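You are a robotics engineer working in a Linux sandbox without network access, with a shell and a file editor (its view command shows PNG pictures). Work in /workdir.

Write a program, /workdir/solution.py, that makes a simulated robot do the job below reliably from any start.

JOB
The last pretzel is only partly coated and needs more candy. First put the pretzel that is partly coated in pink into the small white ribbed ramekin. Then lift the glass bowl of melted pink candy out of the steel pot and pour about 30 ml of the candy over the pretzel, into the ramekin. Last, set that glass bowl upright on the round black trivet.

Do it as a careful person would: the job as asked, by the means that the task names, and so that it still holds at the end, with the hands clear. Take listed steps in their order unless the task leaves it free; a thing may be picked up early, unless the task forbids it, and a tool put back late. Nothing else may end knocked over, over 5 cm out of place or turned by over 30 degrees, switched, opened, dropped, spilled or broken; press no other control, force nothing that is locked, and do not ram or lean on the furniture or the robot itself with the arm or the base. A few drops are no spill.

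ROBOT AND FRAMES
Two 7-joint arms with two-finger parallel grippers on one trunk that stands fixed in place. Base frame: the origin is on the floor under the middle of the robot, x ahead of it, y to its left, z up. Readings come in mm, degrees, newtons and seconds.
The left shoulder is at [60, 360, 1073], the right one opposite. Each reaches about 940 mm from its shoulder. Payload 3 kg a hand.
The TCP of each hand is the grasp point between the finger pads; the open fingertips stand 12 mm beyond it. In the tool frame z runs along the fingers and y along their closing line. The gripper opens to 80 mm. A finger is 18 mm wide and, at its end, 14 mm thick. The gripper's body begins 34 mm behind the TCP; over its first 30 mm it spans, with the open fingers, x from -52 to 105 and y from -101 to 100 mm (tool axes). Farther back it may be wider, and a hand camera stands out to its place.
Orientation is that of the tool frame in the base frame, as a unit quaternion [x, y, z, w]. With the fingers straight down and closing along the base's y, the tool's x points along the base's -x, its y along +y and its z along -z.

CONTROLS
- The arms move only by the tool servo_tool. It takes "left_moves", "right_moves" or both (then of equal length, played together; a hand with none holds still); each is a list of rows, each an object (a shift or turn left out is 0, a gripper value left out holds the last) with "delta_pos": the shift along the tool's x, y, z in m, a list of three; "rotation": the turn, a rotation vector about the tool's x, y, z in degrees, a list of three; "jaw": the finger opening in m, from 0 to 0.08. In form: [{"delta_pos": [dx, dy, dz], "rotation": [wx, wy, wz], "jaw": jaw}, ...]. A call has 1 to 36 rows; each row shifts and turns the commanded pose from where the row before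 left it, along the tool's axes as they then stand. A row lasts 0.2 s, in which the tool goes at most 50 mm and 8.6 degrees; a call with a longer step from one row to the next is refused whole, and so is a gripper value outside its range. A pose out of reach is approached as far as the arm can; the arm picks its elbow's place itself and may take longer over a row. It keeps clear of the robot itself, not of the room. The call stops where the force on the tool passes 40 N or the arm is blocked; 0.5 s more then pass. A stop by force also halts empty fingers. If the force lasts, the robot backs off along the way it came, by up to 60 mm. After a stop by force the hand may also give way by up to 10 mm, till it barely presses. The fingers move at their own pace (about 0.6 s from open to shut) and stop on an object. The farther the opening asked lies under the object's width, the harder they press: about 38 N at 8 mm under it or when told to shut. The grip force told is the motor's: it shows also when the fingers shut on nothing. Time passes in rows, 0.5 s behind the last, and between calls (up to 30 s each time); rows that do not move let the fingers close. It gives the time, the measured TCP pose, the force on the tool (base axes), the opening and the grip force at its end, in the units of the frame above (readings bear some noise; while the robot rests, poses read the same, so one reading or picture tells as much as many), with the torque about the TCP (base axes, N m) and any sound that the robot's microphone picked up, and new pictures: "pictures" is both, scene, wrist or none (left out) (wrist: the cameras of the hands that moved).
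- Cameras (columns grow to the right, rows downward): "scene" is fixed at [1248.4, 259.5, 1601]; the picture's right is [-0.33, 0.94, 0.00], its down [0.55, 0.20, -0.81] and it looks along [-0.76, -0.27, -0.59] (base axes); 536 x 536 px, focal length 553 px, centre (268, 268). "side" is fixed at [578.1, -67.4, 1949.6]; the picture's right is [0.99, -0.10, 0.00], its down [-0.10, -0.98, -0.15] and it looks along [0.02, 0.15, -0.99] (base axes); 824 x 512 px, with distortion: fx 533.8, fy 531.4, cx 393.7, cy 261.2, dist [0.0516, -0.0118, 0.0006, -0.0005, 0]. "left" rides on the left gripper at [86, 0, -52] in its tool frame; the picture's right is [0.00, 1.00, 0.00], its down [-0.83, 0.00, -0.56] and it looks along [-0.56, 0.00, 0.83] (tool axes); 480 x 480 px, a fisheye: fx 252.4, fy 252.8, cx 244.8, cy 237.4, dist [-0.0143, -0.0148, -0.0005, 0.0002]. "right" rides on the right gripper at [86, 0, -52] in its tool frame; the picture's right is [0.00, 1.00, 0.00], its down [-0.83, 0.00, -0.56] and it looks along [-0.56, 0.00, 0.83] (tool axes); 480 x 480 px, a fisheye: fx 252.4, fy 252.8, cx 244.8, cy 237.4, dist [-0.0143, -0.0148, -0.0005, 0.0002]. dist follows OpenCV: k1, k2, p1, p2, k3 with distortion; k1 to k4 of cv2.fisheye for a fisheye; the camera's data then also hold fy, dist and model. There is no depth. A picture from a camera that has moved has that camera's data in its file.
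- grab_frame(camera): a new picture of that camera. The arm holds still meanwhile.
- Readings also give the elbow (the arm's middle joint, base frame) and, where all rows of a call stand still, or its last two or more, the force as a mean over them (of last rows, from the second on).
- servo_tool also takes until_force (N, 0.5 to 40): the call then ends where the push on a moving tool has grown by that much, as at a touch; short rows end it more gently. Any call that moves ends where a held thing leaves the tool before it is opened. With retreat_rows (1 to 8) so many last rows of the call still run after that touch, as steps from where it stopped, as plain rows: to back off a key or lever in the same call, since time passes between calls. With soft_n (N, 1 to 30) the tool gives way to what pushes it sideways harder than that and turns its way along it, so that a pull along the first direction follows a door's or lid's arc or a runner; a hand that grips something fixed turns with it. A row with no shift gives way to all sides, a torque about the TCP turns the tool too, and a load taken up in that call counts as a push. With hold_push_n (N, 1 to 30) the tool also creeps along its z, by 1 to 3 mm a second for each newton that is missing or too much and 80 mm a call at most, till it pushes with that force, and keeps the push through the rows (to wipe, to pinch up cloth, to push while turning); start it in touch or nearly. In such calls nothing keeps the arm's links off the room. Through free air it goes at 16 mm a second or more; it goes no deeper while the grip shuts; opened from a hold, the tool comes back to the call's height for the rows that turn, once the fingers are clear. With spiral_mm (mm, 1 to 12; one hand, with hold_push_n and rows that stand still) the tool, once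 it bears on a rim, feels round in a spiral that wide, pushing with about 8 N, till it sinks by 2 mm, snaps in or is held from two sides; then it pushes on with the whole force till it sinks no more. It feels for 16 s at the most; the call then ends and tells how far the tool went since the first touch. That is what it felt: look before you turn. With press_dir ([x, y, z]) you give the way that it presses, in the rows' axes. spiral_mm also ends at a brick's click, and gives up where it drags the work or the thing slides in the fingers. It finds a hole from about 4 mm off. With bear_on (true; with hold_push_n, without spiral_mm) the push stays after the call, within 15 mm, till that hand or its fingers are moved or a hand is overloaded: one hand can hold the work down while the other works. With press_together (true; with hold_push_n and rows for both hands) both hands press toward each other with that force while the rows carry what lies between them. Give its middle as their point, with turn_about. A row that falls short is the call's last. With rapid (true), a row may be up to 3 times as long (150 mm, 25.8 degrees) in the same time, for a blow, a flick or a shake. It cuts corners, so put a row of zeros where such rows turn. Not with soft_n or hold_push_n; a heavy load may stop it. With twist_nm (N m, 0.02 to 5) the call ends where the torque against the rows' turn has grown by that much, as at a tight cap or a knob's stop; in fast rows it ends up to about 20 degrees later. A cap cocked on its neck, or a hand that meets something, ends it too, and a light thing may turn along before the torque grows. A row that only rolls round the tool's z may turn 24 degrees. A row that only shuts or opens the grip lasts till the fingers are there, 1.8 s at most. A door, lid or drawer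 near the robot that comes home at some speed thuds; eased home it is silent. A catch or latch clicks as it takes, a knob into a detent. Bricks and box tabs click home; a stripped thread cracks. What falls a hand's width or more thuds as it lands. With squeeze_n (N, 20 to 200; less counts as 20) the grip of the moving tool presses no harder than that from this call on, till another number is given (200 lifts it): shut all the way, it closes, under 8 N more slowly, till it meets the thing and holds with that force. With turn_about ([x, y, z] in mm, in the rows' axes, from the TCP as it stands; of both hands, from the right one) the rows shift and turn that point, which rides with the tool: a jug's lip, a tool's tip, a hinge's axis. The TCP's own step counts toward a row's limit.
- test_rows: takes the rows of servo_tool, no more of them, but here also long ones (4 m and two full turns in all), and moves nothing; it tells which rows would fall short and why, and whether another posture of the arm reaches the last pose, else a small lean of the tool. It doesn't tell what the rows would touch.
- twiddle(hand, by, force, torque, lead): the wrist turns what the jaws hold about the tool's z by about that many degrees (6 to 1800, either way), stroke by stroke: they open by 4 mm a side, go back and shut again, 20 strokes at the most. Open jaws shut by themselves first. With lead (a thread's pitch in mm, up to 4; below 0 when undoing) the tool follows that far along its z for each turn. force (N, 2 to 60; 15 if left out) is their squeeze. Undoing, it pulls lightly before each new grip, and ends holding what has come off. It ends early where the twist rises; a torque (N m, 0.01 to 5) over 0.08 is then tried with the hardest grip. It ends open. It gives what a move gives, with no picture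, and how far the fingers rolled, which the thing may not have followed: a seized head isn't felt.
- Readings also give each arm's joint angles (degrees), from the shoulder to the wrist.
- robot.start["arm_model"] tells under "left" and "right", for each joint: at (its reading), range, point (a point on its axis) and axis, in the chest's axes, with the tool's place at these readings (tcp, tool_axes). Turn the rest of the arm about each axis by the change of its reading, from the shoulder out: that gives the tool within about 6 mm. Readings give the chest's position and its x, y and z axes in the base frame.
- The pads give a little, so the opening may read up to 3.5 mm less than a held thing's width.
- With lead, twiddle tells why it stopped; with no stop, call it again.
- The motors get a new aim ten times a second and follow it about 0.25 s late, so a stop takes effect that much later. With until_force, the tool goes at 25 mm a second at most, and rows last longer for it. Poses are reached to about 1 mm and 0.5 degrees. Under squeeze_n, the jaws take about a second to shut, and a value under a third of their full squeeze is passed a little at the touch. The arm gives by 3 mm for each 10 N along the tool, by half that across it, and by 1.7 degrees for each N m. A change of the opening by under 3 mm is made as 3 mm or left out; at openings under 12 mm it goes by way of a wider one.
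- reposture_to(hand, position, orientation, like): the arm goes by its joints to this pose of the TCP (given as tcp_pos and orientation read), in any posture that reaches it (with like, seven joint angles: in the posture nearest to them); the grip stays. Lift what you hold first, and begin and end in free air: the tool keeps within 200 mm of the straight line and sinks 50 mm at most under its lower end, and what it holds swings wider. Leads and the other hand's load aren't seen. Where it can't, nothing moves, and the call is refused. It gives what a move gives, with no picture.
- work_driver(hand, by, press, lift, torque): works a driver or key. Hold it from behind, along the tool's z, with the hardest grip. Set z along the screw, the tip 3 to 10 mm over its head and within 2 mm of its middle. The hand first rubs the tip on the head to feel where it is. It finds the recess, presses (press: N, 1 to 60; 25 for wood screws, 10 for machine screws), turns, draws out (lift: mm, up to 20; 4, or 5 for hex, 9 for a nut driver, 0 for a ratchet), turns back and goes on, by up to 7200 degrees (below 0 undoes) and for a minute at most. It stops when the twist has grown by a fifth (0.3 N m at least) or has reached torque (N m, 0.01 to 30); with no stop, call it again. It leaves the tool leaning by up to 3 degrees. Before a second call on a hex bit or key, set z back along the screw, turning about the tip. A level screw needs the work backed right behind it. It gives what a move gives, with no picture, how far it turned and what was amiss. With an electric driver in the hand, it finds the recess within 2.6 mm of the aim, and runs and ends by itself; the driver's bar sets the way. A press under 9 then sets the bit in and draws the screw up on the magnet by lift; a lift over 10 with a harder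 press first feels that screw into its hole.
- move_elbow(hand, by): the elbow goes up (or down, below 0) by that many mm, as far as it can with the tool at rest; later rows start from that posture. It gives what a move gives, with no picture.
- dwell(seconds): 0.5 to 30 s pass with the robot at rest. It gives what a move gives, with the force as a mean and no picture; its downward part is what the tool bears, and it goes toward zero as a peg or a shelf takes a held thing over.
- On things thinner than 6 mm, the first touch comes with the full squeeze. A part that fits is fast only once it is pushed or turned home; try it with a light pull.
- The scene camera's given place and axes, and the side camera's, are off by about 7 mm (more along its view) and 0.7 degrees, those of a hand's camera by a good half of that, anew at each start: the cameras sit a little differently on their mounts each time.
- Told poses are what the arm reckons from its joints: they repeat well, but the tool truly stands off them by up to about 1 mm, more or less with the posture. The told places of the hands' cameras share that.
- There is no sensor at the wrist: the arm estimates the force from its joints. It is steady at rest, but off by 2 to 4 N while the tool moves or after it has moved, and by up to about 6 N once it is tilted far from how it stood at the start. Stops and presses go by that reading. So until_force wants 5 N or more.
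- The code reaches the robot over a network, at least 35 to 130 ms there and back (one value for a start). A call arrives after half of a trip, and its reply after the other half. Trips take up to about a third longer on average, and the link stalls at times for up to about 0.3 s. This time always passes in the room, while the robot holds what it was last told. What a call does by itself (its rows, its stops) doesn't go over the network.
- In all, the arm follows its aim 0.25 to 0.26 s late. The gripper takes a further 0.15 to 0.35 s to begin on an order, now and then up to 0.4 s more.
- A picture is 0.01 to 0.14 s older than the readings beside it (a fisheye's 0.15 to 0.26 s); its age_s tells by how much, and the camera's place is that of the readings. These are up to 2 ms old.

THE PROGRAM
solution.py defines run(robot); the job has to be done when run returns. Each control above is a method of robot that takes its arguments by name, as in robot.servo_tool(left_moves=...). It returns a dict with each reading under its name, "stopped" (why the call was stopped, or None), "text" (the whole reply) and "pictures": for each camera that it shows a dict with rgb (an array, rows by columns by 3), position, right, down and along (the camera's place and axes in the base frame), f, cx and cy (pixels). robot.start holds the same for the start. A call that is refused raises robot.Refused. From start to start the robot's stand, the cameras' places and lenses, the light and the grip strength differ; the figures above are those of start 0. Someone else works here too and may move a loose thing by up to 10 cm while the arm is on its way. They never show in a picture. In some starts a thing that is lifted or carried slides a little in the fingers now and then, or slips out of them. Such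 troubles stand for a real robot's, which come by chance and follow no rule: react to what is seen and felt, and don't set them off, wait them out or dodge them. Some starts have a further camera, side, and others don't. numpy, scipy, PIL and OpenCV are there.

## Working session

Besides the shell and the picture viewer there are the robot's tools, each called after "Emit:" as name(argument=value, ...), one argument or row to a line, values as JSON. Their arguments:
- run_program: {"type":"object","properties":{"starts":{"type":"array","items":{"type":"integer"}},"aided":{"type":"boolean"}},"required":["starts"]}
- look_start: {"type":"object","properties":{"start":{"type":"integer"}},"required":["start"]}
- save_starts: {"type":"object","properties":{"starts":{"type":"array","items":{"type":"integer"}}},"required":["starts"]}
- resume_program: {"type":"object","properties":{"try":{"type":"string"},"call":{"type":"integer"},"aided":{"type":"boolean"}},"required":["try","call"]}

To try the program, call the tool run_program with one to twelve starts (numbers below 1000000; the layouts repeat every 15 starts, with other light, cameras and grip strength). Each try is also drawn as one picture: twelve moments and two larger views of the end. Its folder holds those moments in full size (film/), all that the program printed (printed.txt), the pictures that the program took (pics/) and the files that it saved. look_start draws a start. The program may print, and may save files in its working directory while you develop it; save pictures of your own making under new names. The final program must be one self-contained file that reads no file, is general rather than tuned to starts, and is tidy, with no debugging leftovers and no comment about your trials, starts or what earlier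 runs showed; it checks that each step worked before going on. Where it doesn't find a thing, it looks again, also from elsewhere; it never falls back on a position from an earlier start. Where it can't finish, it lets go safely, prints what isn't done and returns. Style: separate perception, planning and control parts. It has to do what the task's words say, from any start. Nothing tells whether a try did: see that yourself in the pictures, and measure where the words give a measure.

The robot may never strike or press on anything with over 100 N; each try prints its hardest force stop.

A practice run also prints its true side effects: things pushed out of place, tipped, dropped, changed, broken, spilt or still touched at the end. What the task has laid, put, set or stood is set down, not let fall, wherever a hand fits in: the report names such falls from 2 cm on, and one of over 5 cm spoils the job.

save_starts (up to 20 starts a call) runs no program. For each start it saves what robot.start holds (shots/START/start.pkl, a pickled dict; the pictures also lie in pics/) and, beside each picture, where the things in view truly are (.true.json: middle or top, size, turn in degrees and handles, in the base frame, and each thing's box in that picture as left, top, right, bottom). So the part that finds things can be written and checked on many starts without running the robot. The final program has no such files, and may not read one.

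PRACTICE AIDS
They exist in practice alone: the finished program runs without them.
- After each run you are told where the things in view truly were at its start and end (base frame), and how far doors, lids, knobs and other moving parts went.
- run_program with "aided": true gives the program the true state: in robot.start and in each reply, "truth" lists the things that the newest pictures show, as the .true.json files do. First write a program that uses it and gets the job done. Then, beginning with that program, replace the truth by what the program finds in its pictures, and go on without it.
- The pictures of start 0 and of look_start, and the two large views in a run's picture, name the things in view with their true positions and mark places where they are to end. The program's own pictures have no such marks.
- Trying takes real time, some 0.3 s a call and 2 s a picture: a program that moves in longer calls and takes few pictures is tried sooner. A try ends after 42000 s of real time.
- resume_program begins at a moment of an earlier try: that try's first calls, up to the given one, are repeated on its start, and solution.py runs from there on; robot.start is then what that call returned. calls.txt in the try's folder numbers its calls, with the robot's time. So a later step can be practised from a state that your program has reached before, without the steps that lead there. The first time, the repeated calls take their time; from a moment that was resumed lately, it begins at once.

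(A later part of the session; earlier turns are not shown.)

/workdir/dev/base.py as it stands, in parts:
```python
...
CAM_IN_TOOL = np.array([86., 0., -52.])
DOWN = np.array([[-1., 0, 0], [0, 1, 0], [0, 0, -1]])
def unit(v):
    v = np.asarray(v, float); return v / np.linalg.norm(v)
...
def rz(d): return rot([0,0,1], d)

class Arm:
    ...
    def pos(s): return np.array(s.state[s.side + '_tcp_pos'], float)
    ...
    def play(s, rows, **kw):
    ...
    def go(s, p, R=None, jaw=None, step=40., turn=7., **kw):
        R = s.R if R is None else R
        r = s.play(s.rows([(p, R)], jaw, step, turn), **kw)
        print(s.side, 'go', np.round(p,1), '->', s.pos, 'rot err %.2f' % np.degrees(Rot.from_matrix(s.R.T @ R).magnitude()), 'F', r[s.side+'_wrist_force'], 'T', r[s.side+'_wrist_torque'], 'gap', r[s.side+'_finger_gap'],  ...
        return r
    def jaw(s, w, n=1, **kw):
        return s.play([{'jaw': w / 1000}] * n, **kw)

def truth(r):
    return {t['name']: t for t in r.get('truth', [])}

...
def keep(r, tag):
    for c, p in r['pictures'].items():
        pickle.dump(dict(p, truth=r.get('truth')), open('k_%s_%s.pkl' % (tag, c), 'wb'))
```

View /workdir/v/a.png

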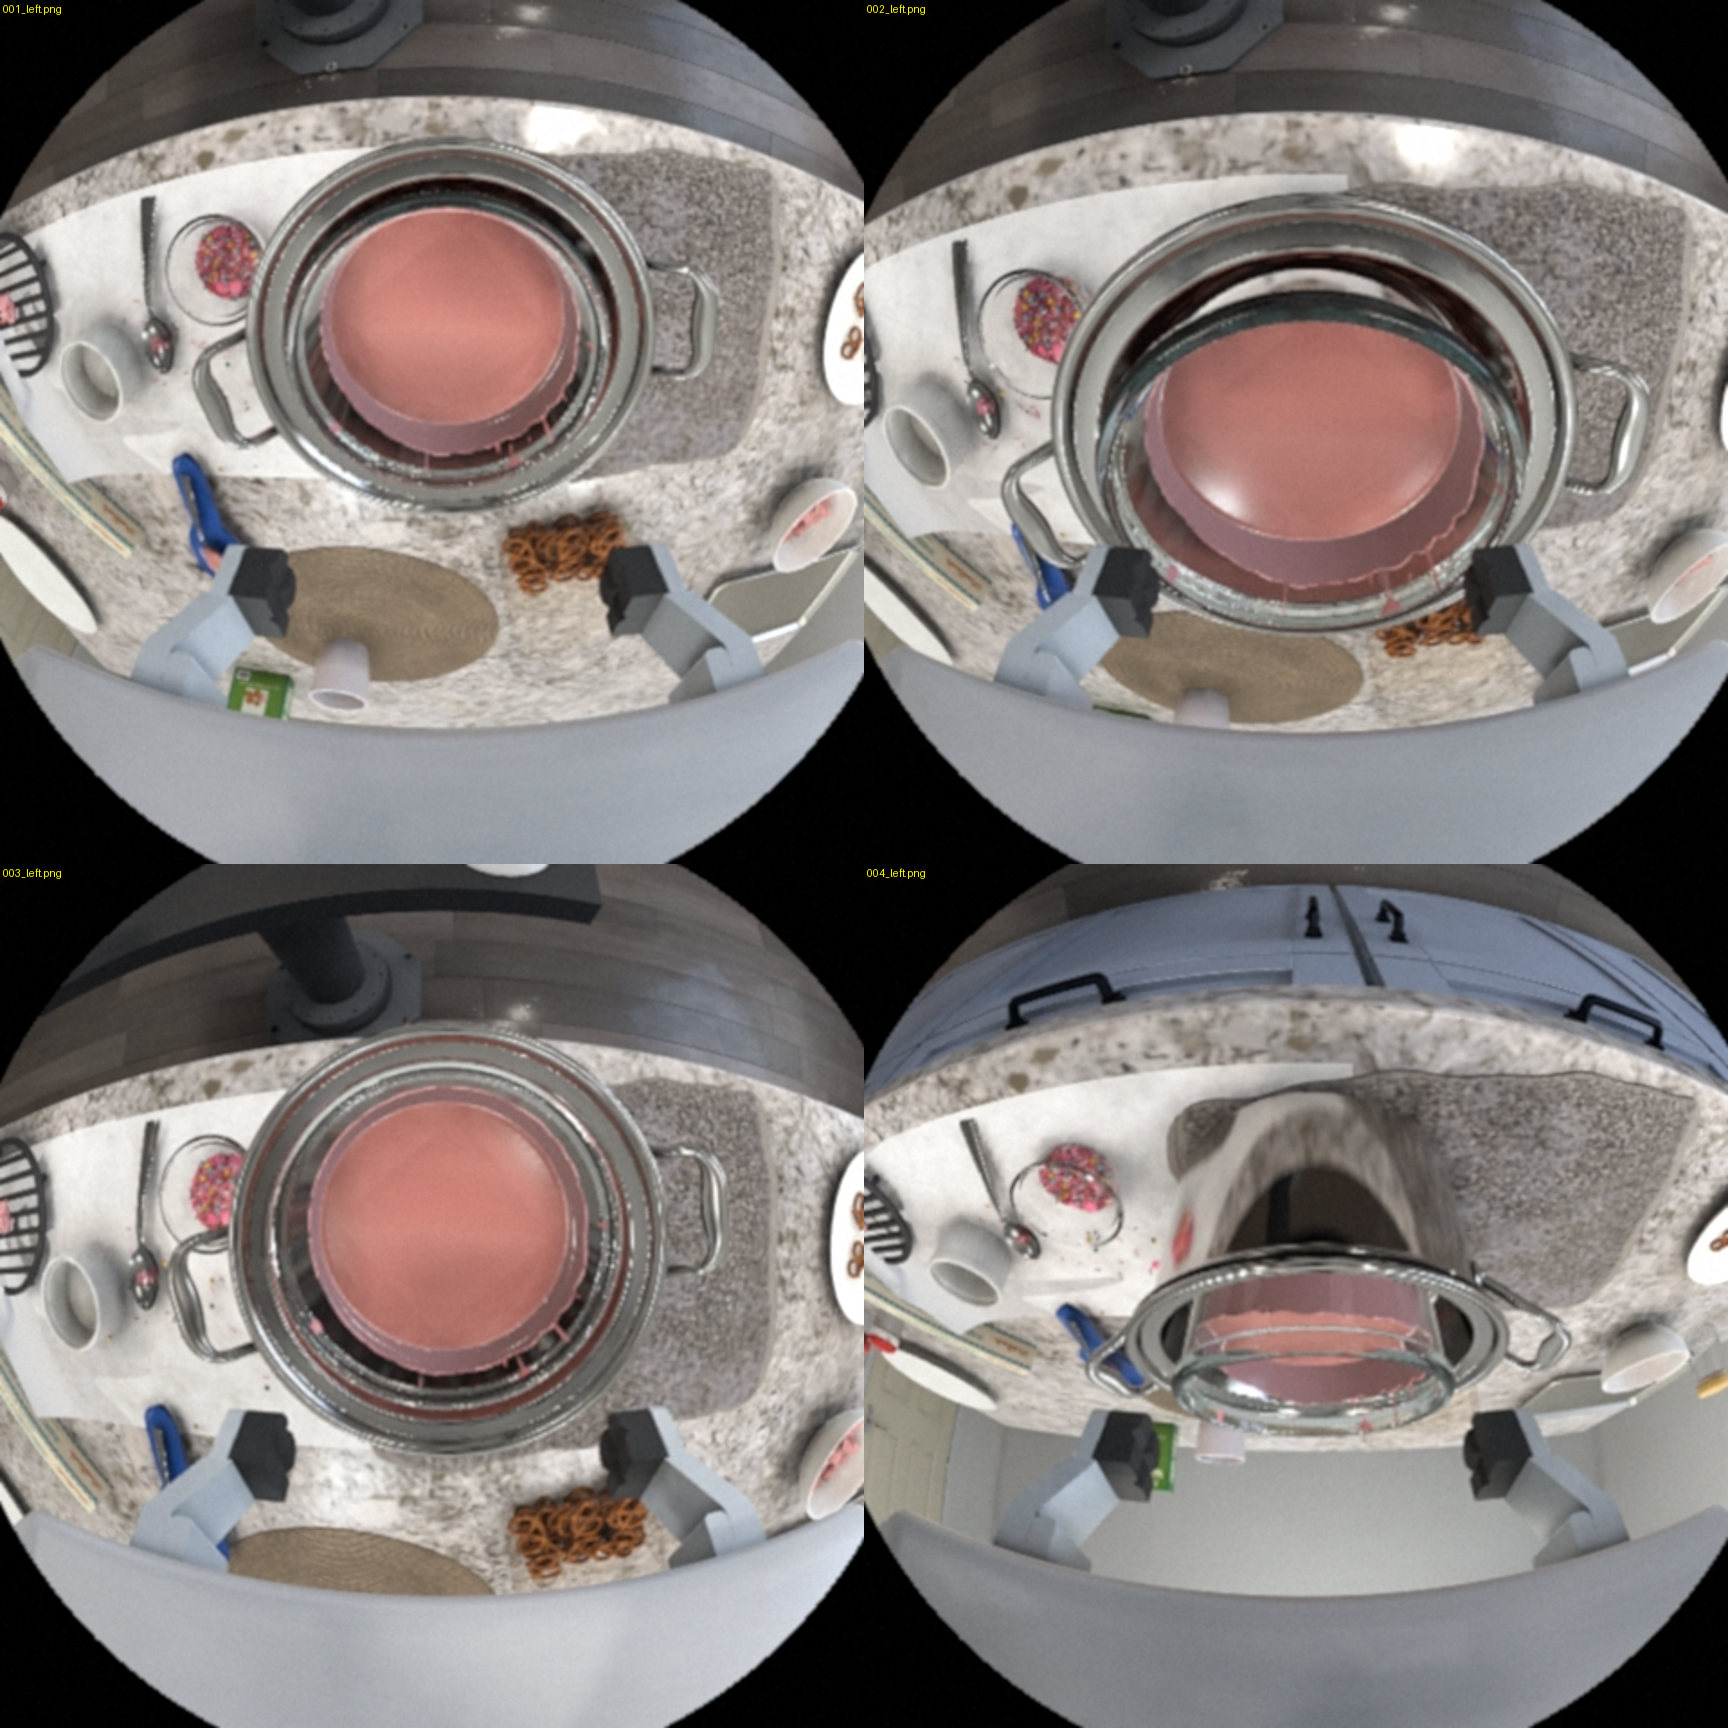

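View /workdir/v/b.png

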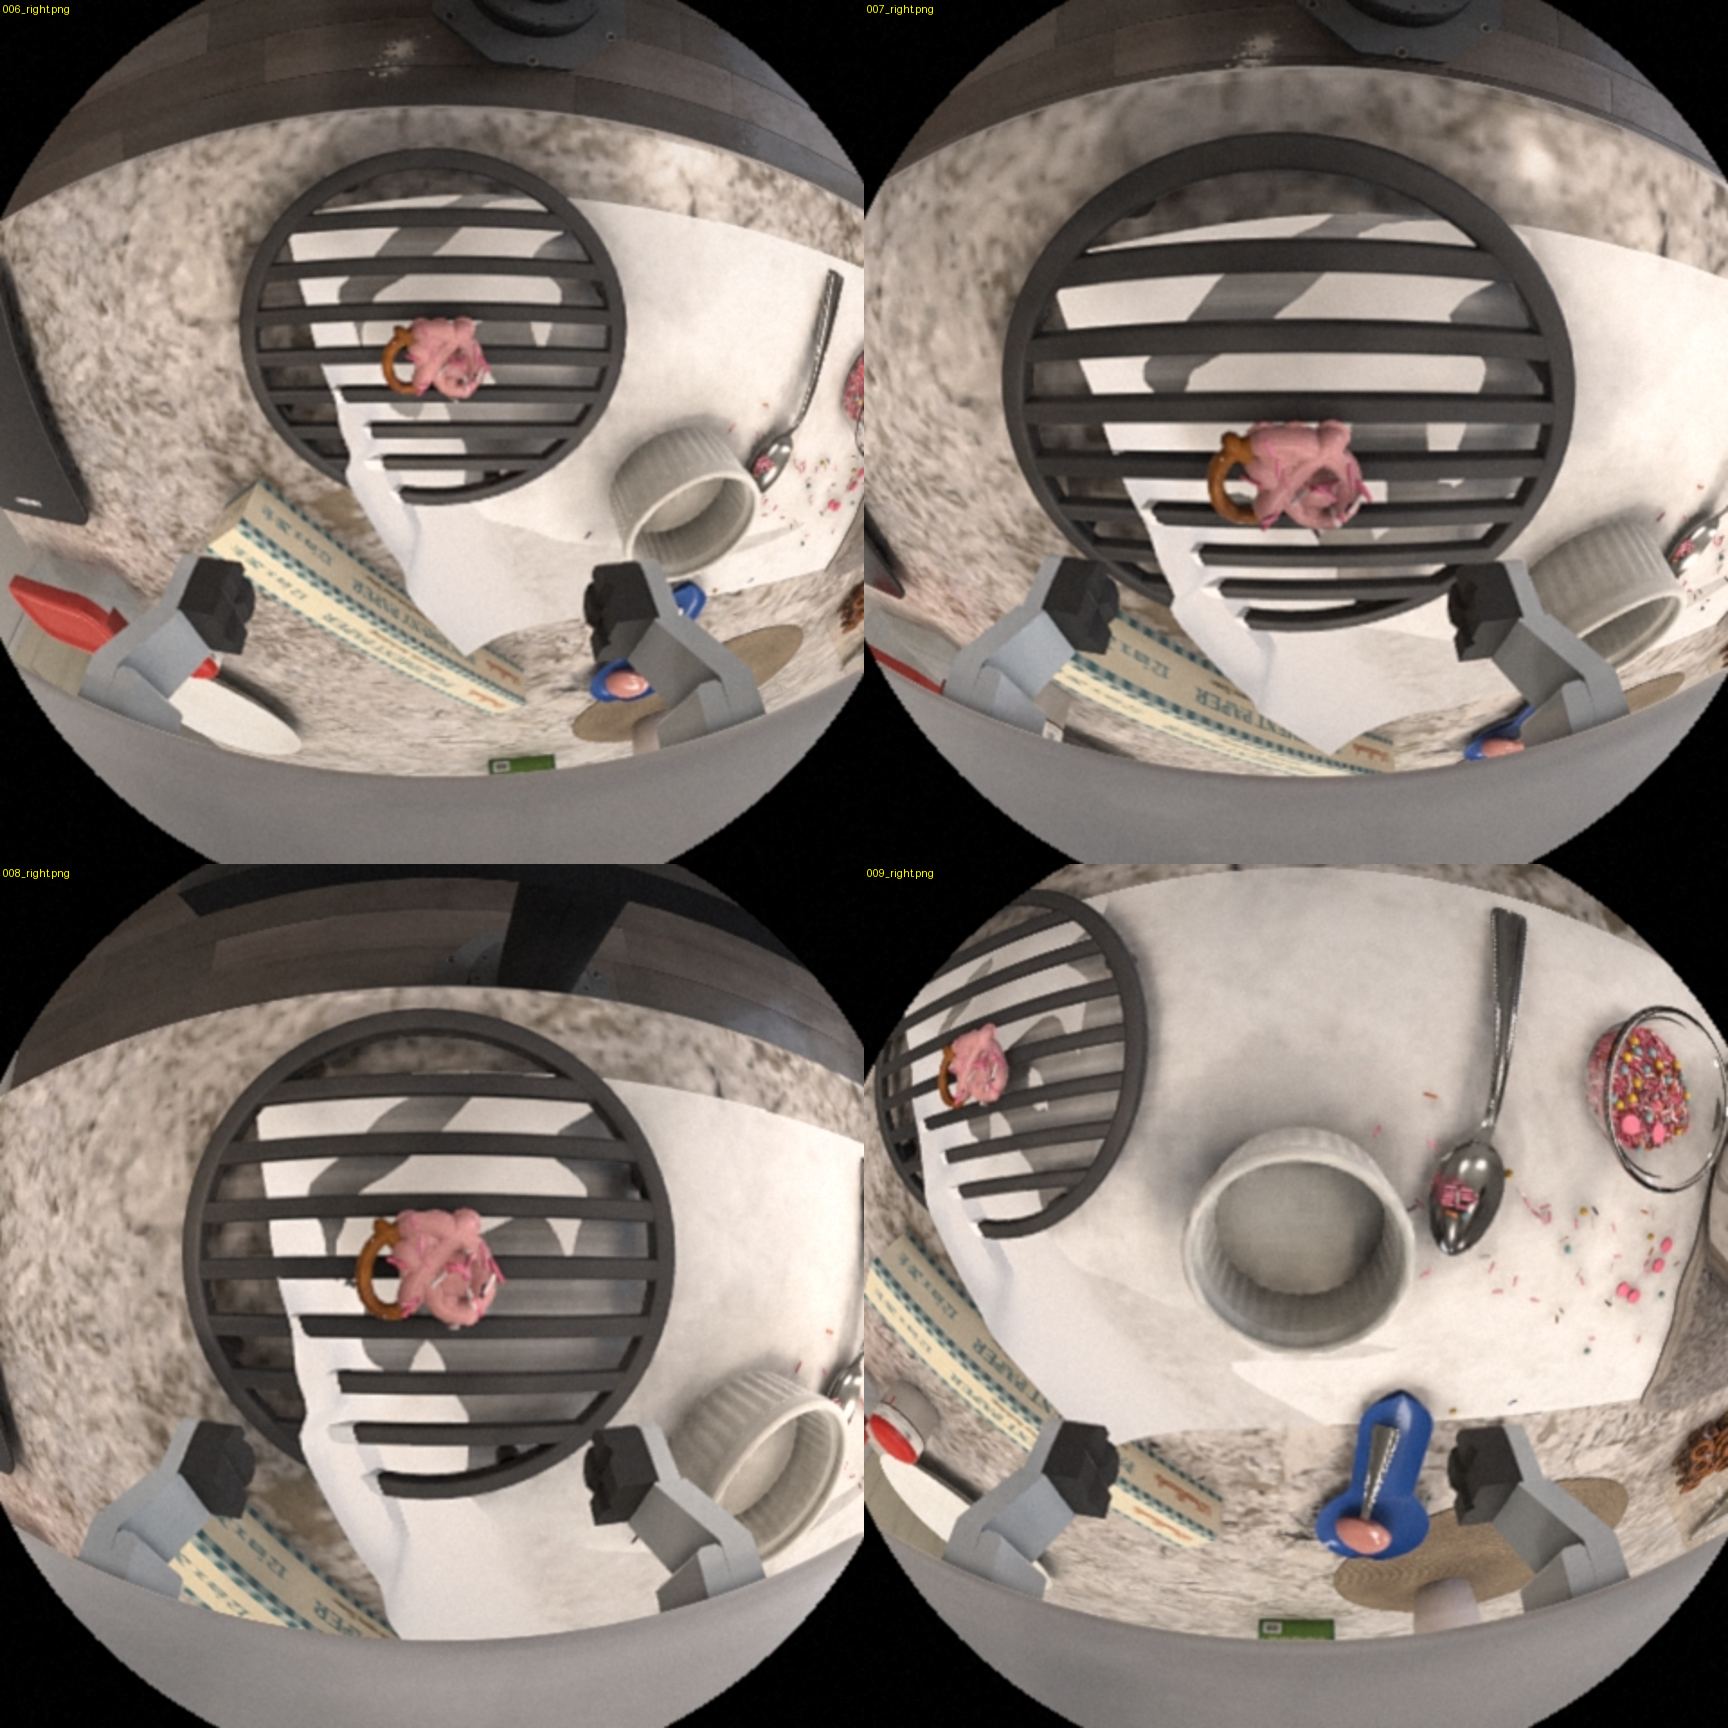

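```bash
cd /workdir; cat > dev/cam.py <<'E'
class Camera:
    """A picture with its lens: maps between pixels and the base frame."""
    def __init__(self, pic):
        self.rgb = np.asarray(pic['rgb'])
        self.pos = np.array(pic['position'], float)
        self.axes = np.array([pic['right'], pic['down'], pic['along']], float)
        self.f = np.array([pic['f'], pic.get('fy', pic['f'])], float)
        self.c = np.array([pic['cx'], pic['cy']], float)
        self.model = pic.get('model')
        self.dist = np.array(pic.get('dist', np.zeros(5)), float)

    def project(self, pts):
        q = (np.asarray(pts, float) - self.pos) @ self.axes.T
        x, y, z = q[..., 0], q[..., 1], q[..., 2]
        k = self.dist
        if self.model == 'fisheye':
            r = np.hypot(x, y) + 1e-9
            t = np.arctan2(r, z); t2 = t * t
            s = t * (1 + t2 * (k[0] + t2 * (k[1] + t2 * (k[2] + t2 * k[3])))) / r
            u, v = x * s, y * s
        else:
            z = np.maximum(z, 1e-3); x, y = x / z, y / z
            r2 = np.minimum(x * x + y * y, 2.0)
            s = 1 + r2 * (k[0] + r2 * (k[1] + r2 * k[4]))
            u = x * s + 2 * k[2] * x * y + k[3] * (r2 + 2 * x * x)
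            v = y * s + k[2] * (r2 + 2 * y * y) + 2 * k[3] * x * y
        return np.stack([u, v], -1) * self.f + self.c

    def rays(self, px):
        px = np.asarray(px, float)
        n = (px - self.c) / self.f
        k = self.dist
        if self.model == 'fisheye':
            d = np.linalg.norm(n, axis=-1) + 1e-9
            t = d.copy()
            for _ in range(12):
                t2 = t * t
                t = d / (1 + t2 * (k[0] + t2 * (k[1] + t2 * (k[2] + t2 * k[3]))))
            q = np.concatenate([n * (np.sin(t) / d)[..., None], np.cos(t)[..., None]], -1)
        else:
            m = n.copy()
            for _ in range(8):
                r2 = (m * m).sum(-1, keepdims=True)
                m = n / (1 + r2 * (k[0] + r2 * (k[1] + r2 * k[4])))
            q = np.concatenate([m, np.ones_like(m[..., :1])], -1)
            q /= np.linalg.norm(q, axis=-1, keepdims=True)
        return q @ self.axes

    def on_level(self, px, z):
        d = self.rays(px)
        return self.pos + d * ((z - self.pos[2]) / d[..., 2])[..., None]
E
cat > dev/t.py <<'E'
import sys; sys.path.insert(0,'/workdir/dev')
exec(open('/workdir/dev/base.py').read()); exec(open('/workdir/dev/cam.py').read())
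from PIL import Image
import json, glob
def load(f):
    if f.endswith('.pkl'): return Camera(pickle.load(open(f,'rb')))
    d=json.load(open(f[:-4]+'.json')); d['rgb']=np.array(Image.open(f).convert('RGB')); return Camera(d)
def circ(c,r,n=200):
    a=np.linspace(0,2*np.pi,n); return np.array(c,float)+np.stack([r*np.cos(a),r*np.sin(a),0*a],1)
def draw(cam, curves, sc=3, crop=None):
    im=cv2.resize(cam.rgb,None,fx=sc,fy=sc,interpolation=cv2.INTER_CUBIC)
    for pts,col in curves:
        for p in (cam.project(pts)+0.5)*sc-0.5: cv2.circle(im,(int(round(p[0])),int(round(p[1]))),1,col,-1)
    if crop: im=im[crop[1]*sc:crop[3]*sc,crop[0]*sc:crop[2]*sc]
    return im
def grid(ims, cols, out):
    h=max(i.shape[0] for i in ims); w=max(i.shape[1] for i in ims)
    W=np.zeros((h*((len(ims)+cols-1)//cols),w*cols,3),np.uint8)
    for k,i in enumerate(ims):
        if i.ndim==2: i=np.dstack([i]*3)
        W[(k//cols)*h:(k//cols)*h+i.shape[0],(k%cols)*w:(k%cols)*w+i.shape[1]]=i
    Image.fromarray(W).save(out)
E
python3 - <<'E'
exec(open('/workdir/dev/t.py').read())
p=pickle.load(open('runs/002_start1/k_b3_left.pkl','rb'))
for t in p['truth']:
    if 'bowl' in t['name'] or 'ramek' in t['name']: print(t)
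ims=[]
for n in ['b1','b2','b3','b4']:
    c=load(f'runs/002_start1/k_{n}_left.pkl')
    ims.append(draw(c,[(circ([590,277,1073],75.5,60),(0,255,0)),(circ([590,277,1025],64,60),(0,0,255)),(circ([590,277,1045],66,60),(255,255,0))],3,(90,80,400,370)))
grid(ims,2,'v/a.png')
E
```

```text
{'name': 'ramekin', 'centre': [650.0, -60.0, 938.0], 'size': [90.0, 88.0, 46.0], 'yaw': -90.0, 'tilt': 0, 'foot_top_z': [915.0, 961.0]}
{'name': 'glass dipping bowl', 'centre': [590.0, 277.0, 1038.0], 'size': [152.0, 150.0, 74.0], 'yaw': -90.0, 'tilt': 0, 'foot_top_z': [1001.0, 1076.0]}
{'name': 'small glass bowl', 'centre': [568.0, 105.0, 934.0], 'size': [89.0, 87.0, 37.0], 'yaw': -90.0, 'tilt': 0, 'foot_top_z': [915.0, 953.0]}
```

View /workdir/v/a.png

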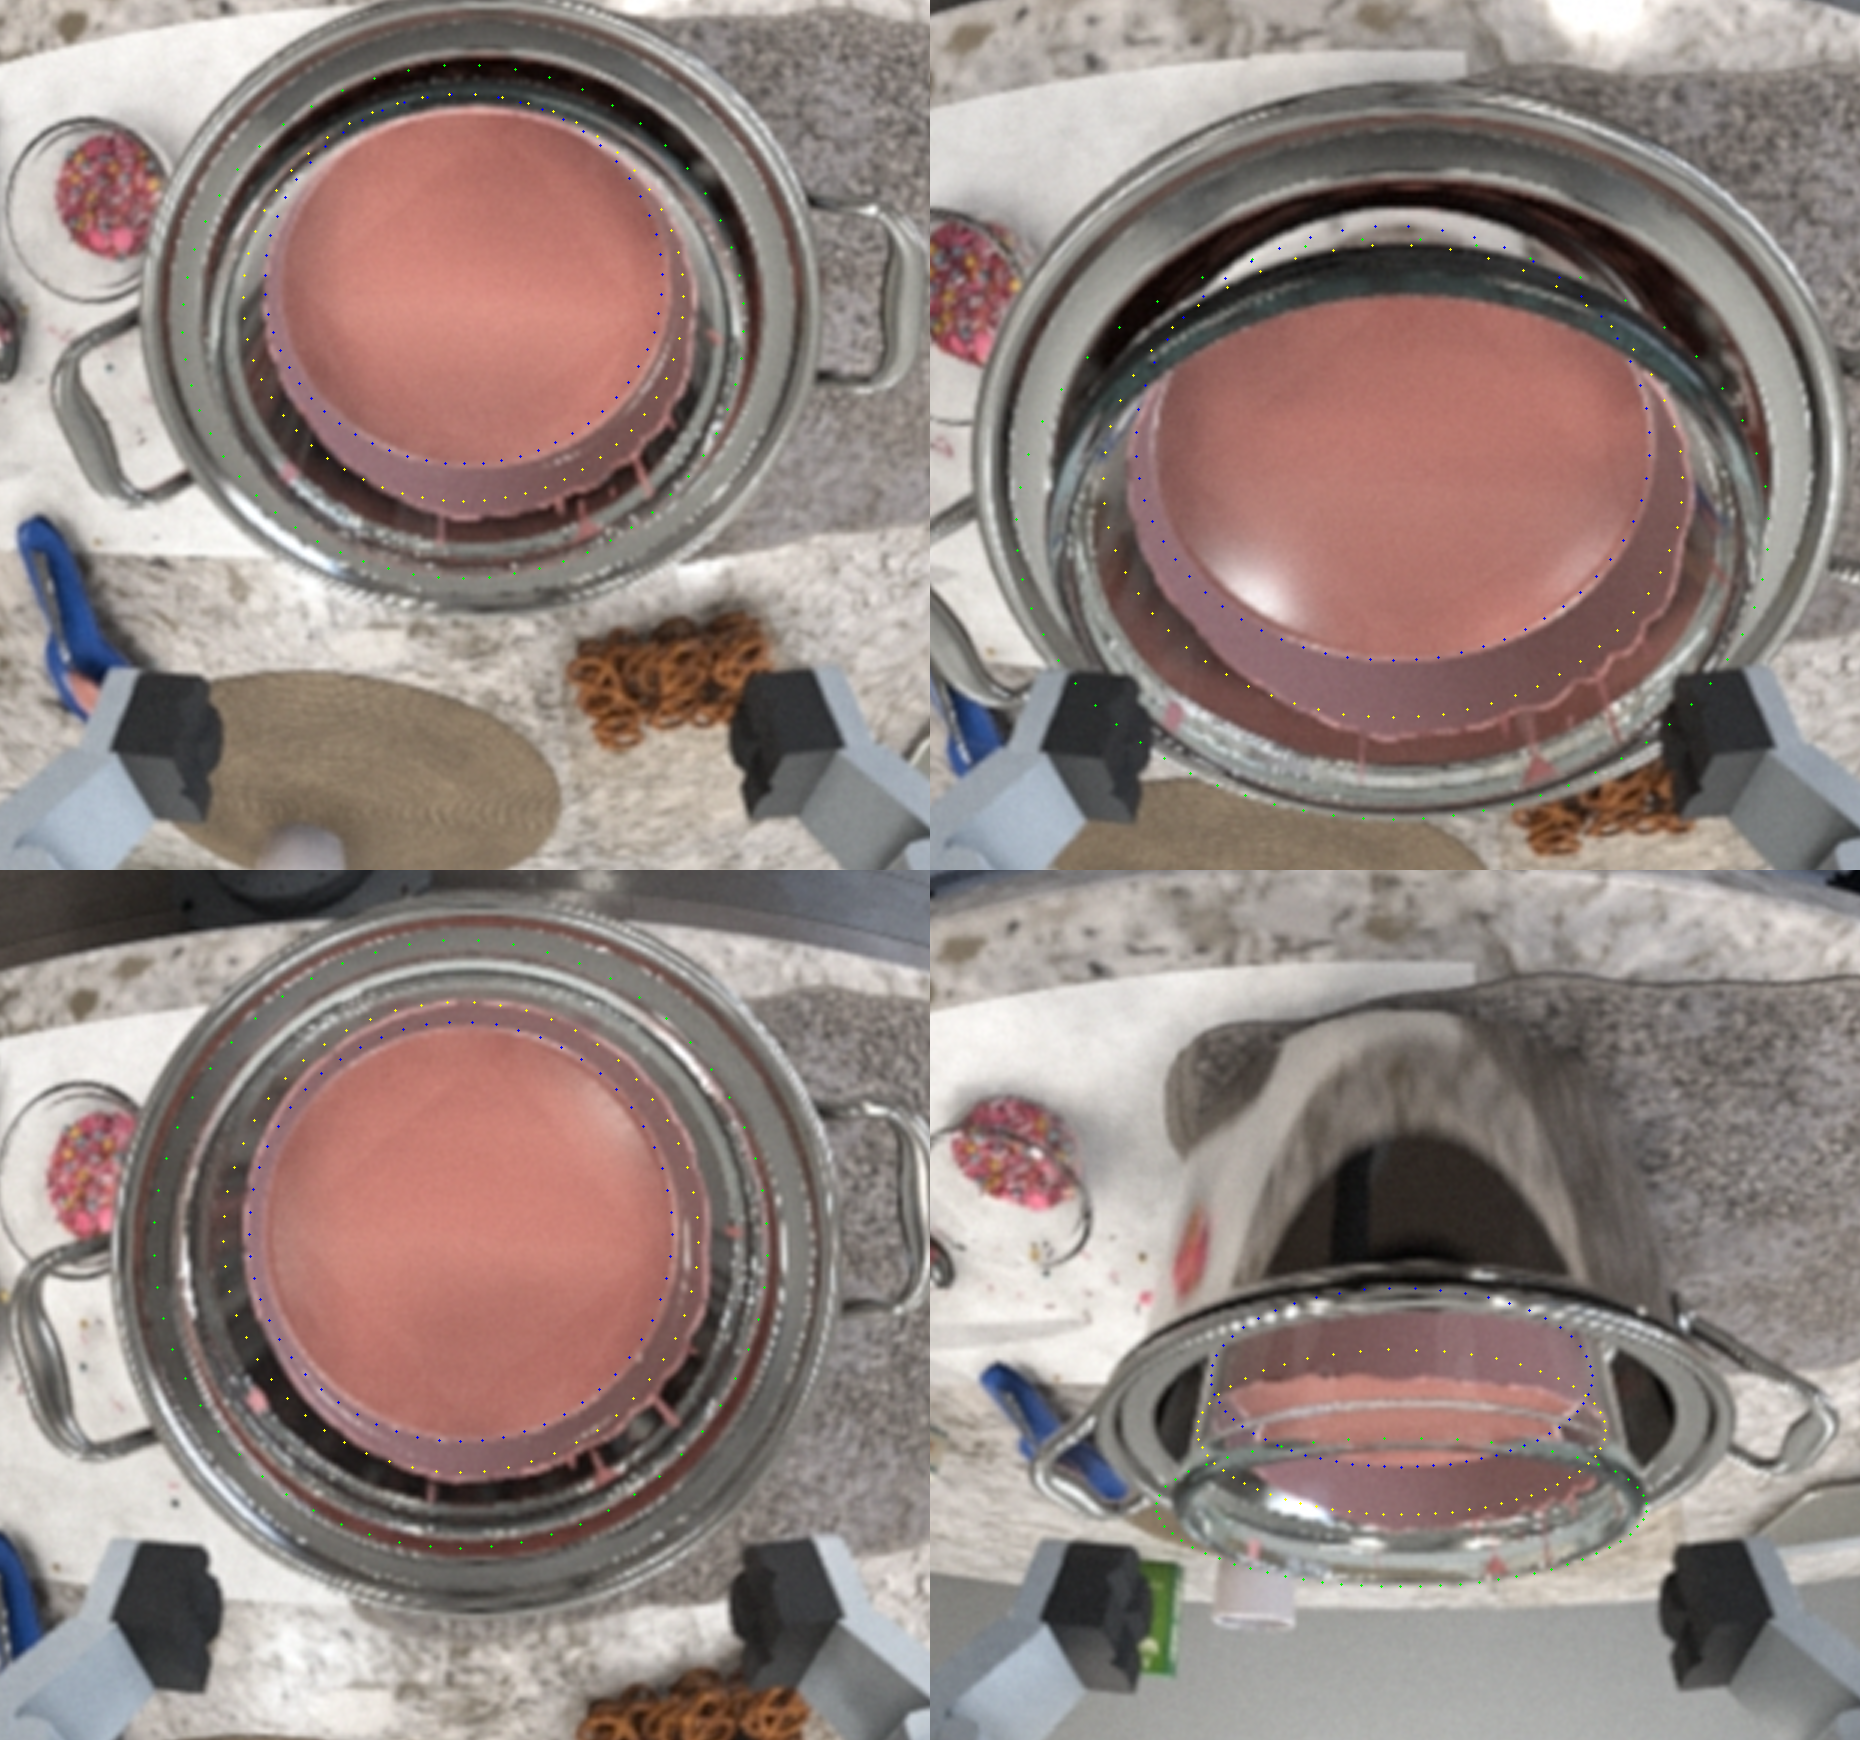

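```bash
cd /workdir; cat >> dev/base.py <<'E'

CAM_AXES = np.array([[0, 1, 0], [-0.8263, 0, -0.5632], [-0.5632, 0, 0.8263]])  # right, down, along in the tool
def view_pose(eye, target, down=(0, 0, -1), above=0.0):
    """Tool pose with the camera at eye; the target appears `above` degrees above the picture's middle."""
    a = unit(np.asarray(target, float) - eye)
    d = unit(np.asarray(down, float) - np.dot(down, a) * a)
    r = np.cross(d, a)
    s, c = np.sin(np.radians(above)), np.cos(np.radians(above))
    a, d = c * a + s * d, c * d - s * a
    R = np.array([r, d, a]).T @ CAM_AXES
    R = Rot.from_matrix(R).as_matrix()
    return np.asarray(eye, float) - R @ CAM_IN_TOOL, R

def snap(arm, tag):
    r = arm.play([{}, {}], pictures='wrist'); keep(r, tag); return r
def show(r, *names):
    T = truth(r)
    for n in names:
        if n in T: print('   TRUTH', {k: v for k, v in T[n].items() if k not in ('box', 'size')})
E
cat > dev/e2.py <<'E'
def run(robot):
    st = dict(robot.start)
    L, R = Arm(robot, 'left', st), Arm(robot, 'right', st)
    T = truth(robot.start)
    b = np.array(T['glass dipping bowl']['centre']); k = np.array(T['ramekin']['centre']); pz = np.array(T['pink dipped pretzel']['centre'])
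    # ramekin views
    for i, (el, dist) in enumerate([(90, 150), (65, 140), (45, 140), (30, 150)]):
        e = np.radians(el); c = np.array([k[0], k[1], 940.])
        p, Q = view_pose(c + dist * np.array([-np.cos(e), 0, np.sin(e)]), c, down=(np.sin(e), 0, np.cos(e)), above=10)
        R.go(p, Q); snap(R, 'r%d' % i)
    R.go([pz[0], pz[1], 1050], DOWN)
    Q = rz(90) @ DOWN
    R.go([pz[0], pz[1], 990], Q, jaw=60); r = snap(R, 'p0')
    R.go([pz[0], pz[1], 947], Q, step=10)
    r = R.jaw(0, squeeze_n=20); print(r['text'])
    r = snap(R, 'p1'); show(r, 'pink dipped pretzel')
    R.go([pz[0], pz[1], 1020], Q, step=20); r = snap(R, 'p2'); show(r, 'pink dipped pretzel')
    R.go([k[0], k[1], 1020], Q); r = snap(R, 'p3'); show(r, 'pink dipped pretzel')
    # left camera looks at the right fingers
    c = np.array([k[0], k[1], 1020.])
    p, QL = view_pose(c + np.array([0, 170, 60.]), c, down=(0, 0, 1), above=25)
    print(p, QL)
    L.go([p[0], p[1], 1200], QL); L.go(p, QL); snap(L, 'f0')
    R.go([k[0], k[1], 975], Q, step=15); snap(L, 'f1')
    r = R.go([k[0], k[1], 932], Q, step=2, until_force=5); snap(L, 'f2'); r = snap(R, 'p4'); show(r, 'pink dipped pretzel', 'ramekin')
    g = r['right_finger_gap']
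    R.jaw(g + 6); r = snap(R, 'p5'); show(r, 'pink dipped pretzel', 'ramekin'); print(r['right_finger_gap'])
    R.go([k[0], k[1], 1040], Q, step=15); r = snap(R, 'p6'); show(r, 'pink dipped pretzel', 'ramekin')
E
cat dev/base.py dev/e2.py > solution.py; python3 - <<'E'
exec(open('/workdir/dev/base.py').read())
c=np.array([650,-60,1020.])
print(view_pose(c + np.array([0, 170, 60.]), c, down=(0, 0, 1), above=25))
print(view_pose(c + np.array([0, 170, 30.]), c, down=(0, 0, 1), above=-10))
print(view_pose(c + np.array([0, 170, 30.]), c, down=(0, 0, -1), above=25))
E
```

```text
(array([ 650.        ,   23.07325097, 1130.43550636]), array([[ 1.11022302e-16,  1.00000000e+00, -5.55111512e-17],
       [ 4.80500405e-01, -1.11022302e-16, -8.76994505e-01],
       [-8.76994505e-01,  5.55111512e-17, -4.80500405e-01]]))
(array([ 650.        ,    9.81861598, 1057.98061998]), array([[-4.16333634e-17,  1.00000000e+00, -1.11022302e-16],
       [ 8.11941266e-01, -4.16333634e-17, -5.83739137e-01],
       [-5.83739137e-01, -1.11022302e-16, -8.11941266e-01]]))
(array([650.        ,  59.09979563, 963.34453742]), array([[ 1.11022302e-16, -1.00000000e+00, -1.11022302e-16],
       [-1.27392553e-02,  1.11022302e-16, -9.99918852e-01],
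       [ 9.99918852e-01,  1.11022302e-16, -1.27392553e-02]]))
```

Emit:
run_program(
  starts=[1],
  aided=true,
)

```text
start 1: the program ran to its end; ended at 50 s after 30 calls; force stops 0; side effects: dipped broken; ramekin was pushed out of place; dipped is still touched; ramekin is still touched; picture: runs/003_start1/film.png
truly, at the start (base frame, mm): pink dipped pretzel middle [560.0, -209.0, 937.0], turned -90.0 degrees; ramekin middle [650.0, -60.0, 938.0], turned -90.0 degrees; glass dipping bowl middle [590.0, 277.0, 1038.0], turned -90.0 degrees; trivet middle [560.0, -210.0, 924.0], turned -90.0 degrees; steamer insert middle [599.0, 280.0, 1025.0], turned -79.0 degrees; small glass bowl middle [568.0, 105.0, 934.0], turned -90.0 degrees; steel pot middle [598.0, 280.0, 988.0], turned -80.0 degrees; ribbed spoon middle [581.0, 20.0, 923.0], turned -6.0 degrees; parchment sheet middle [641.0, 26.0, 917.0], its own corners [[489.0, 300.0, 915.0], [496.0, -271.0, 926.0], [791.0, -192.0, 945.0], [794.0, 300.0, 915.0]], 99% lying open; parchment box lid middle [783.0, -237.0, 956.0], turned to -0.0 degrees (shut 0.0, open 150.0); parchment paper box middle [783.0, -237.0, 935.0], turned -143.0 degrees; dial middle [820.0, -430.0, 963.0], turned to 0.0 degrees (shut 0.0, open 355.0); kitchen scale middle [585.0, -565.0, 924.0], turned -90.0 degrees; kitchen towel middle [639.0, 395.0, 917.0], its own corners [[473.0, 566.0, 917.0], [519.0, 198.0, 917.0], [803.0, 224.0, 917.0], [765.0, 588.0, 917.0]], 100% lying open; kitchen timer middle [820.0, -430.0, 932.0], turned -105.0 degrees; kitchen scale tare button middle [499.0, -620.0, 934.0], slid to -0.0 (shut 0.0, open 2.0)
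truly, at the end (base frame, mm): pink dipped pretzel middle [649.0, -59.0, 1029.0], turned -89.0 degrees; ramekin middle [649.0, -60.0, 1039.0], turned -90.0 degrees; glass dipping bowl middle [590.0, 277.0, 1038.0], turned -90.0 degrees; trivet middle [560.0, -210.0, 924.0], turned -90.0 degrees; parchment sheet middle [641.0, 26.0, 918.0], its own corners [[489.0, 300.0, 915.0], [496.0, -271.0, 926.0], [787.0, -187.0, 954.0], [794.0, 300.0, 915.0]], 99% lying open; ribbed spoon middle [581.0, 20.0, 923.0], turned -6.0 degrees; small glass bowl middle [568.0, 105.0, 934.0], turned -90.0 degrees; parchment box lid middle [783.0, -237.0, 956.0], turned to -0.0 degrees (shut 0.0, open 150.0); parchment paper box middle [783.0, -237.0, 935.0], turned -143.0 degrees; spoon rest middle [870.0, 0.0, 929.0], turned 0.0 degrees; steamer insert middle [599.0, 280.0, 1025.0], turned -79.0 degrees; candy-coated spoon middle [868.0, -8.0, 934.0], turned 1.0 degrees; steel pot middle [598.0, 280.0, 988.0], turned -80.0 degrees; kitchen towel middle [639.0, 395.0, 917.0], its own corners [[473.0, 566.0, 917.0], [519.0, 198.0, 917.0], [803.0, 224.0, 917.0], [765.0, 588.0, 917.0]], 100% lying open; plain pretzel middle [874.0, 357.0, 945.0], turned -155.0 degrees
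truly, parts that move: parchment box lid turns from 0 (shut) to 150 (open) degrees: -0 at the start, -0 to -0 on the way, -0 at the end; dial turns from 0 (shut) to 355 (open) degrees: 0 at the start, 0 to 0 on the way, 0 at the end; kitchen scale tare button slides from 0 (shut) to 2 (open) mm: -0 at the start, -0 to -0 on the way, -0 at the end; fourth island drawer slides from 0 (shut) to 420 (open) mm: 0 at the start, 0 to 0 on the way, 0 at the end
ap 29.6 17.9 J [19.0, -0.9, -2.2, 127.5, 0.0, 53.7, -73.2] t 22.8
   TRUTH {'name': 'pink dipped pretzel', 'centre': [560.0, -208.0, 1011.0], 'yaw': -88.0, 'tilt': 0, 'foot_top_z': [1005.0, 1018.0]}
right go [ 650.  -60. 1020.] -> [ 649.6  -59.5 1020.8] rot err 0.16 F [-0.3, 1.4, -0.5] T [-0.39, -0.04, -0.01] gap 29.6 18.1 J [24.7, 22.4, 2.7, 95.4, -1.1, 62.5, -62.3] t 25.4
   TRUTH {'name': 'pink dipped pretzel', 'centre': [649.0, -59.0, 1011.0], 'yaw': -88.0, 'tilt': 0, 'foot_top_z': [1004.0, 1017.0]}
[ 650.           23.07325097 1130.43550636] [[ 1.11022302e-16  1.00000000e+00 -5.55111512e-17]
 [ 4.80500405e-01 -1.11022302e-16 -8.76994505e-01]
 [-8.76994505e-01  5.55111512e-17 -4.80500405e-01]]
left go [ 650.    23.1 1200. ] -> [ 649.6   23.7 1200.6] rot err 0.38 F [-1.8, 1.1, -3.1] T [-0.32, -0.3, -0.17] gap 80.1 0.1 J [19.1, 10.8, -1.4, 99.3, 67.1, 65.6, -100.8] t 30.1
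left go [ 650.    23.1 1130.4] -> [ 649.9   22.7 1129.9] rot err 0.41 F [-0.8, -0.6, -2.2] T [-0.21, -0.39, -0.14] gap 80.1 0.0 J [18.8, 14.0, -0.5, 103.9, 70.4, 62.3, -107.9] t 31.1
right go [650. -60. 975.] -> [650.2 -60.6 975.4] rot err 0.11 F [0.1, -0.5, 0.0] T [0.09, 0.0, -0.04] gap 29.6 17.9 J [24.4, 24.9, 2.8, 98.6, -1.3, 56.4, -62.3] t 33.2
STOPPED stopped in row 22 (right hand): the force on the tool changed by as much as was asked; the commanded pose now lies on the row's line, as far along as the tool got
right go [650. -60. 932.] -> [650.8 -59.7 938.3] rot err 0.58 F [0.2, 1.1, 0.0] T [-0.1, 0.07, 0.19] gap 27.3 19.2 J [26.1, 27.5, 1.0, 100.4, -0.6, 51.5, -62.7] t 39.1
   TRUTH {'name': 'pink dipped pretzel', 'centre': [650.0, -59.0, 929.0], 'yaw': -89.0, 'tilt': 0, 'foot_top_z': [923.0, 935.0]}
   TRUTH {'name': 'ramekin', 'centre': [650.0, -60.0, 938.0], 'yaw': -90.0, 'tilt': 0, 'foot_top_z': [915.0, 961.0]}
   TRUTH {'name': 'pink dipped pretzel', 'centre': [650.0, -59.0, 929.0], 'yaw': -89.0, 'tilt': 0, 'foot_top_z': [923.0, 935.0]}
   TRUTH {'name': 'ramekin', 'centre': [650.0, -60.0, 938.0], 'yaw': -90.0, 'tilt': 0, 'foot_top_z': [915.0, 961.0]}
27.6
right go [ 650.  -60. 1040.] -> [ 649.9  -60.2 1039.4] rot err 0.16 F [-0.4, 0.0, -2.6] T [0.06, 0.0, -0.07] gap 27.6 0.0 J [25.5, 21.2, 1.7, 94.4, -0.6, 64.3, -62.7] t 49.5
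   TRUTH {'name': 'pink dipped pretzel', 'centre': [649.0, -59.0, 1029.0], 'yaw': -89.0, 'tilt': 0, 'foot_top_z': [1023.0, 1036.0]}
   TRUTH {'name': 'ramekin', 'centre': [649.0, -60.0, 1039.0], 'yaw': -90.0, 'tilt': 0, 'foot_top_z': [1016.0, 1062.0]}
```

```bash
cd /workdir; grep -n -E "gap|STOP|TRUTH" runs/003_start1/printed.txt | cut -c1-220 | sed -n 5,16p; ls runs/003_start1/pics | grep png | tr '\n' ' '; python3 - <<'E'
exec(open('/workdir/dev/t.py').read())
d='runs/003_start1/k_'
ims=[draw(load(d+n+'.pkl'),[],2,(60,60,420,420)) for n in ['p0_right','p1_right','p4_right','f0_left','f1_left','f2_left']]
grid(ims,3,'v/a.png')
E
```

```text
5:right go [ 560. -209. 1050.] -> [ 559.3 -208.8 1050.8] rot err 0.28 F [-0.1, 0.1, -0.8] T [0.16, 0.07, -0.06] gap 80.1 0.1 J [19.5, -3.3, -2.7, 125.6, 0.0, 57.5, 16.9] t 13.0
6:right go [ 560. -209.  990.] -> [ 560.3 -210.4  989.5] rot err 0.30 F [-0.8, 1.6, -0.8] T [0.12, -0.07, 0.12] gap 60.1 0.1 J [19.4, 1.5, -2.7, 129.6, -0.2, 48.9, -73.4] t 16.2
7:right go [ 560. -209.  947.] -> [ 560.4 -209.4  946.5] rot err 0.26 F [0.5, 0.0, -0.2] T [0.06, 0.18, 0.27] gap 60.1 0.1 J [19.3, 5.7, -2.5, 131.6, 0.0, 42.8, -73.2] t 18.7
14:left_finger_gap: 80.1
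23:right_finger_gap: 29.6
30:   TRUTH {'name': 'pink dipped pretzel', 'centre': [560.0, -209.0, 937.0], 'yaw': -88.0, 'tilt': 0, 'foot_top_z': [931.0, 943.0]}
31:right go [ 560. -209. 1020.] -> [ 559.9 -209.1 1020.4] rot err 0.16 F [1.2, 0.1, 0.3] T [-0.01, 0.11, 0.05] gap 29.6 17.9 J [19.0, -0.9, -2.2, 127.5, 0.0, 53.7, -73.2] t 22.8
32:   TRUTH {'name': 'pink dipped pretzel', 'centre': [560.0, -208.0, 1011.0], 'yaw': -88.0, 'tilt': 0, 'foot_top_z': [1005.0, 1018.0]}
33:right go [ 650.  -60. 1020.] -> [ 649.6  -59.5 1020.8] rot err 0.16 F [-0.3, 1.4, -0.5] T [-0.39, -0.04, -0.01] gap 29.6 18.1 J [24.7, 22.4, 2.7, 95.4, -1.1, 62.5, -62.3] t 25.4
34:   TRUTH {'name': 'pink dipped pretzel', 'centre': [649.0, -59.0, 1011.0], 'yaw': -88.0, 'tilt': 0, 'foot_top_z': [1004.0, 1017.0]}
38:left go [ 650.    23.1 1200. ] -> [ 649.6   23.7 1200.6] rot err 0.38 F [-1.8, 1.1, -3.1] T [-0.32, -0.3, -0.17] gap 80.1 0.1 J [19.1, 10.8, -1.4, 99.3, 67.1, 65.6, -100.8] t 30.1
39:left go [ 650.    23.1 1130.4] -> [ 649.9   22.7 1129.9] rot err 0.41 F [-0.8, -0.6, -2.2] T [-0.21, -0.39, -0.14] gap 80.1 0.0 J [18.8, 14.0, -0.5, 103.9, 70.4, 62.3, -107.9] t 31.1
000_left.png 000_right.png 000_scene.png 000_side.png 002_right.png 005_right.png 007_right.png 009_right.png 013_right.png 017_right.png 020_right.png 022_right.png 026_left.png 028_left.png 031_left.png 032_right.png 035_right.png 037_right.png 
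```

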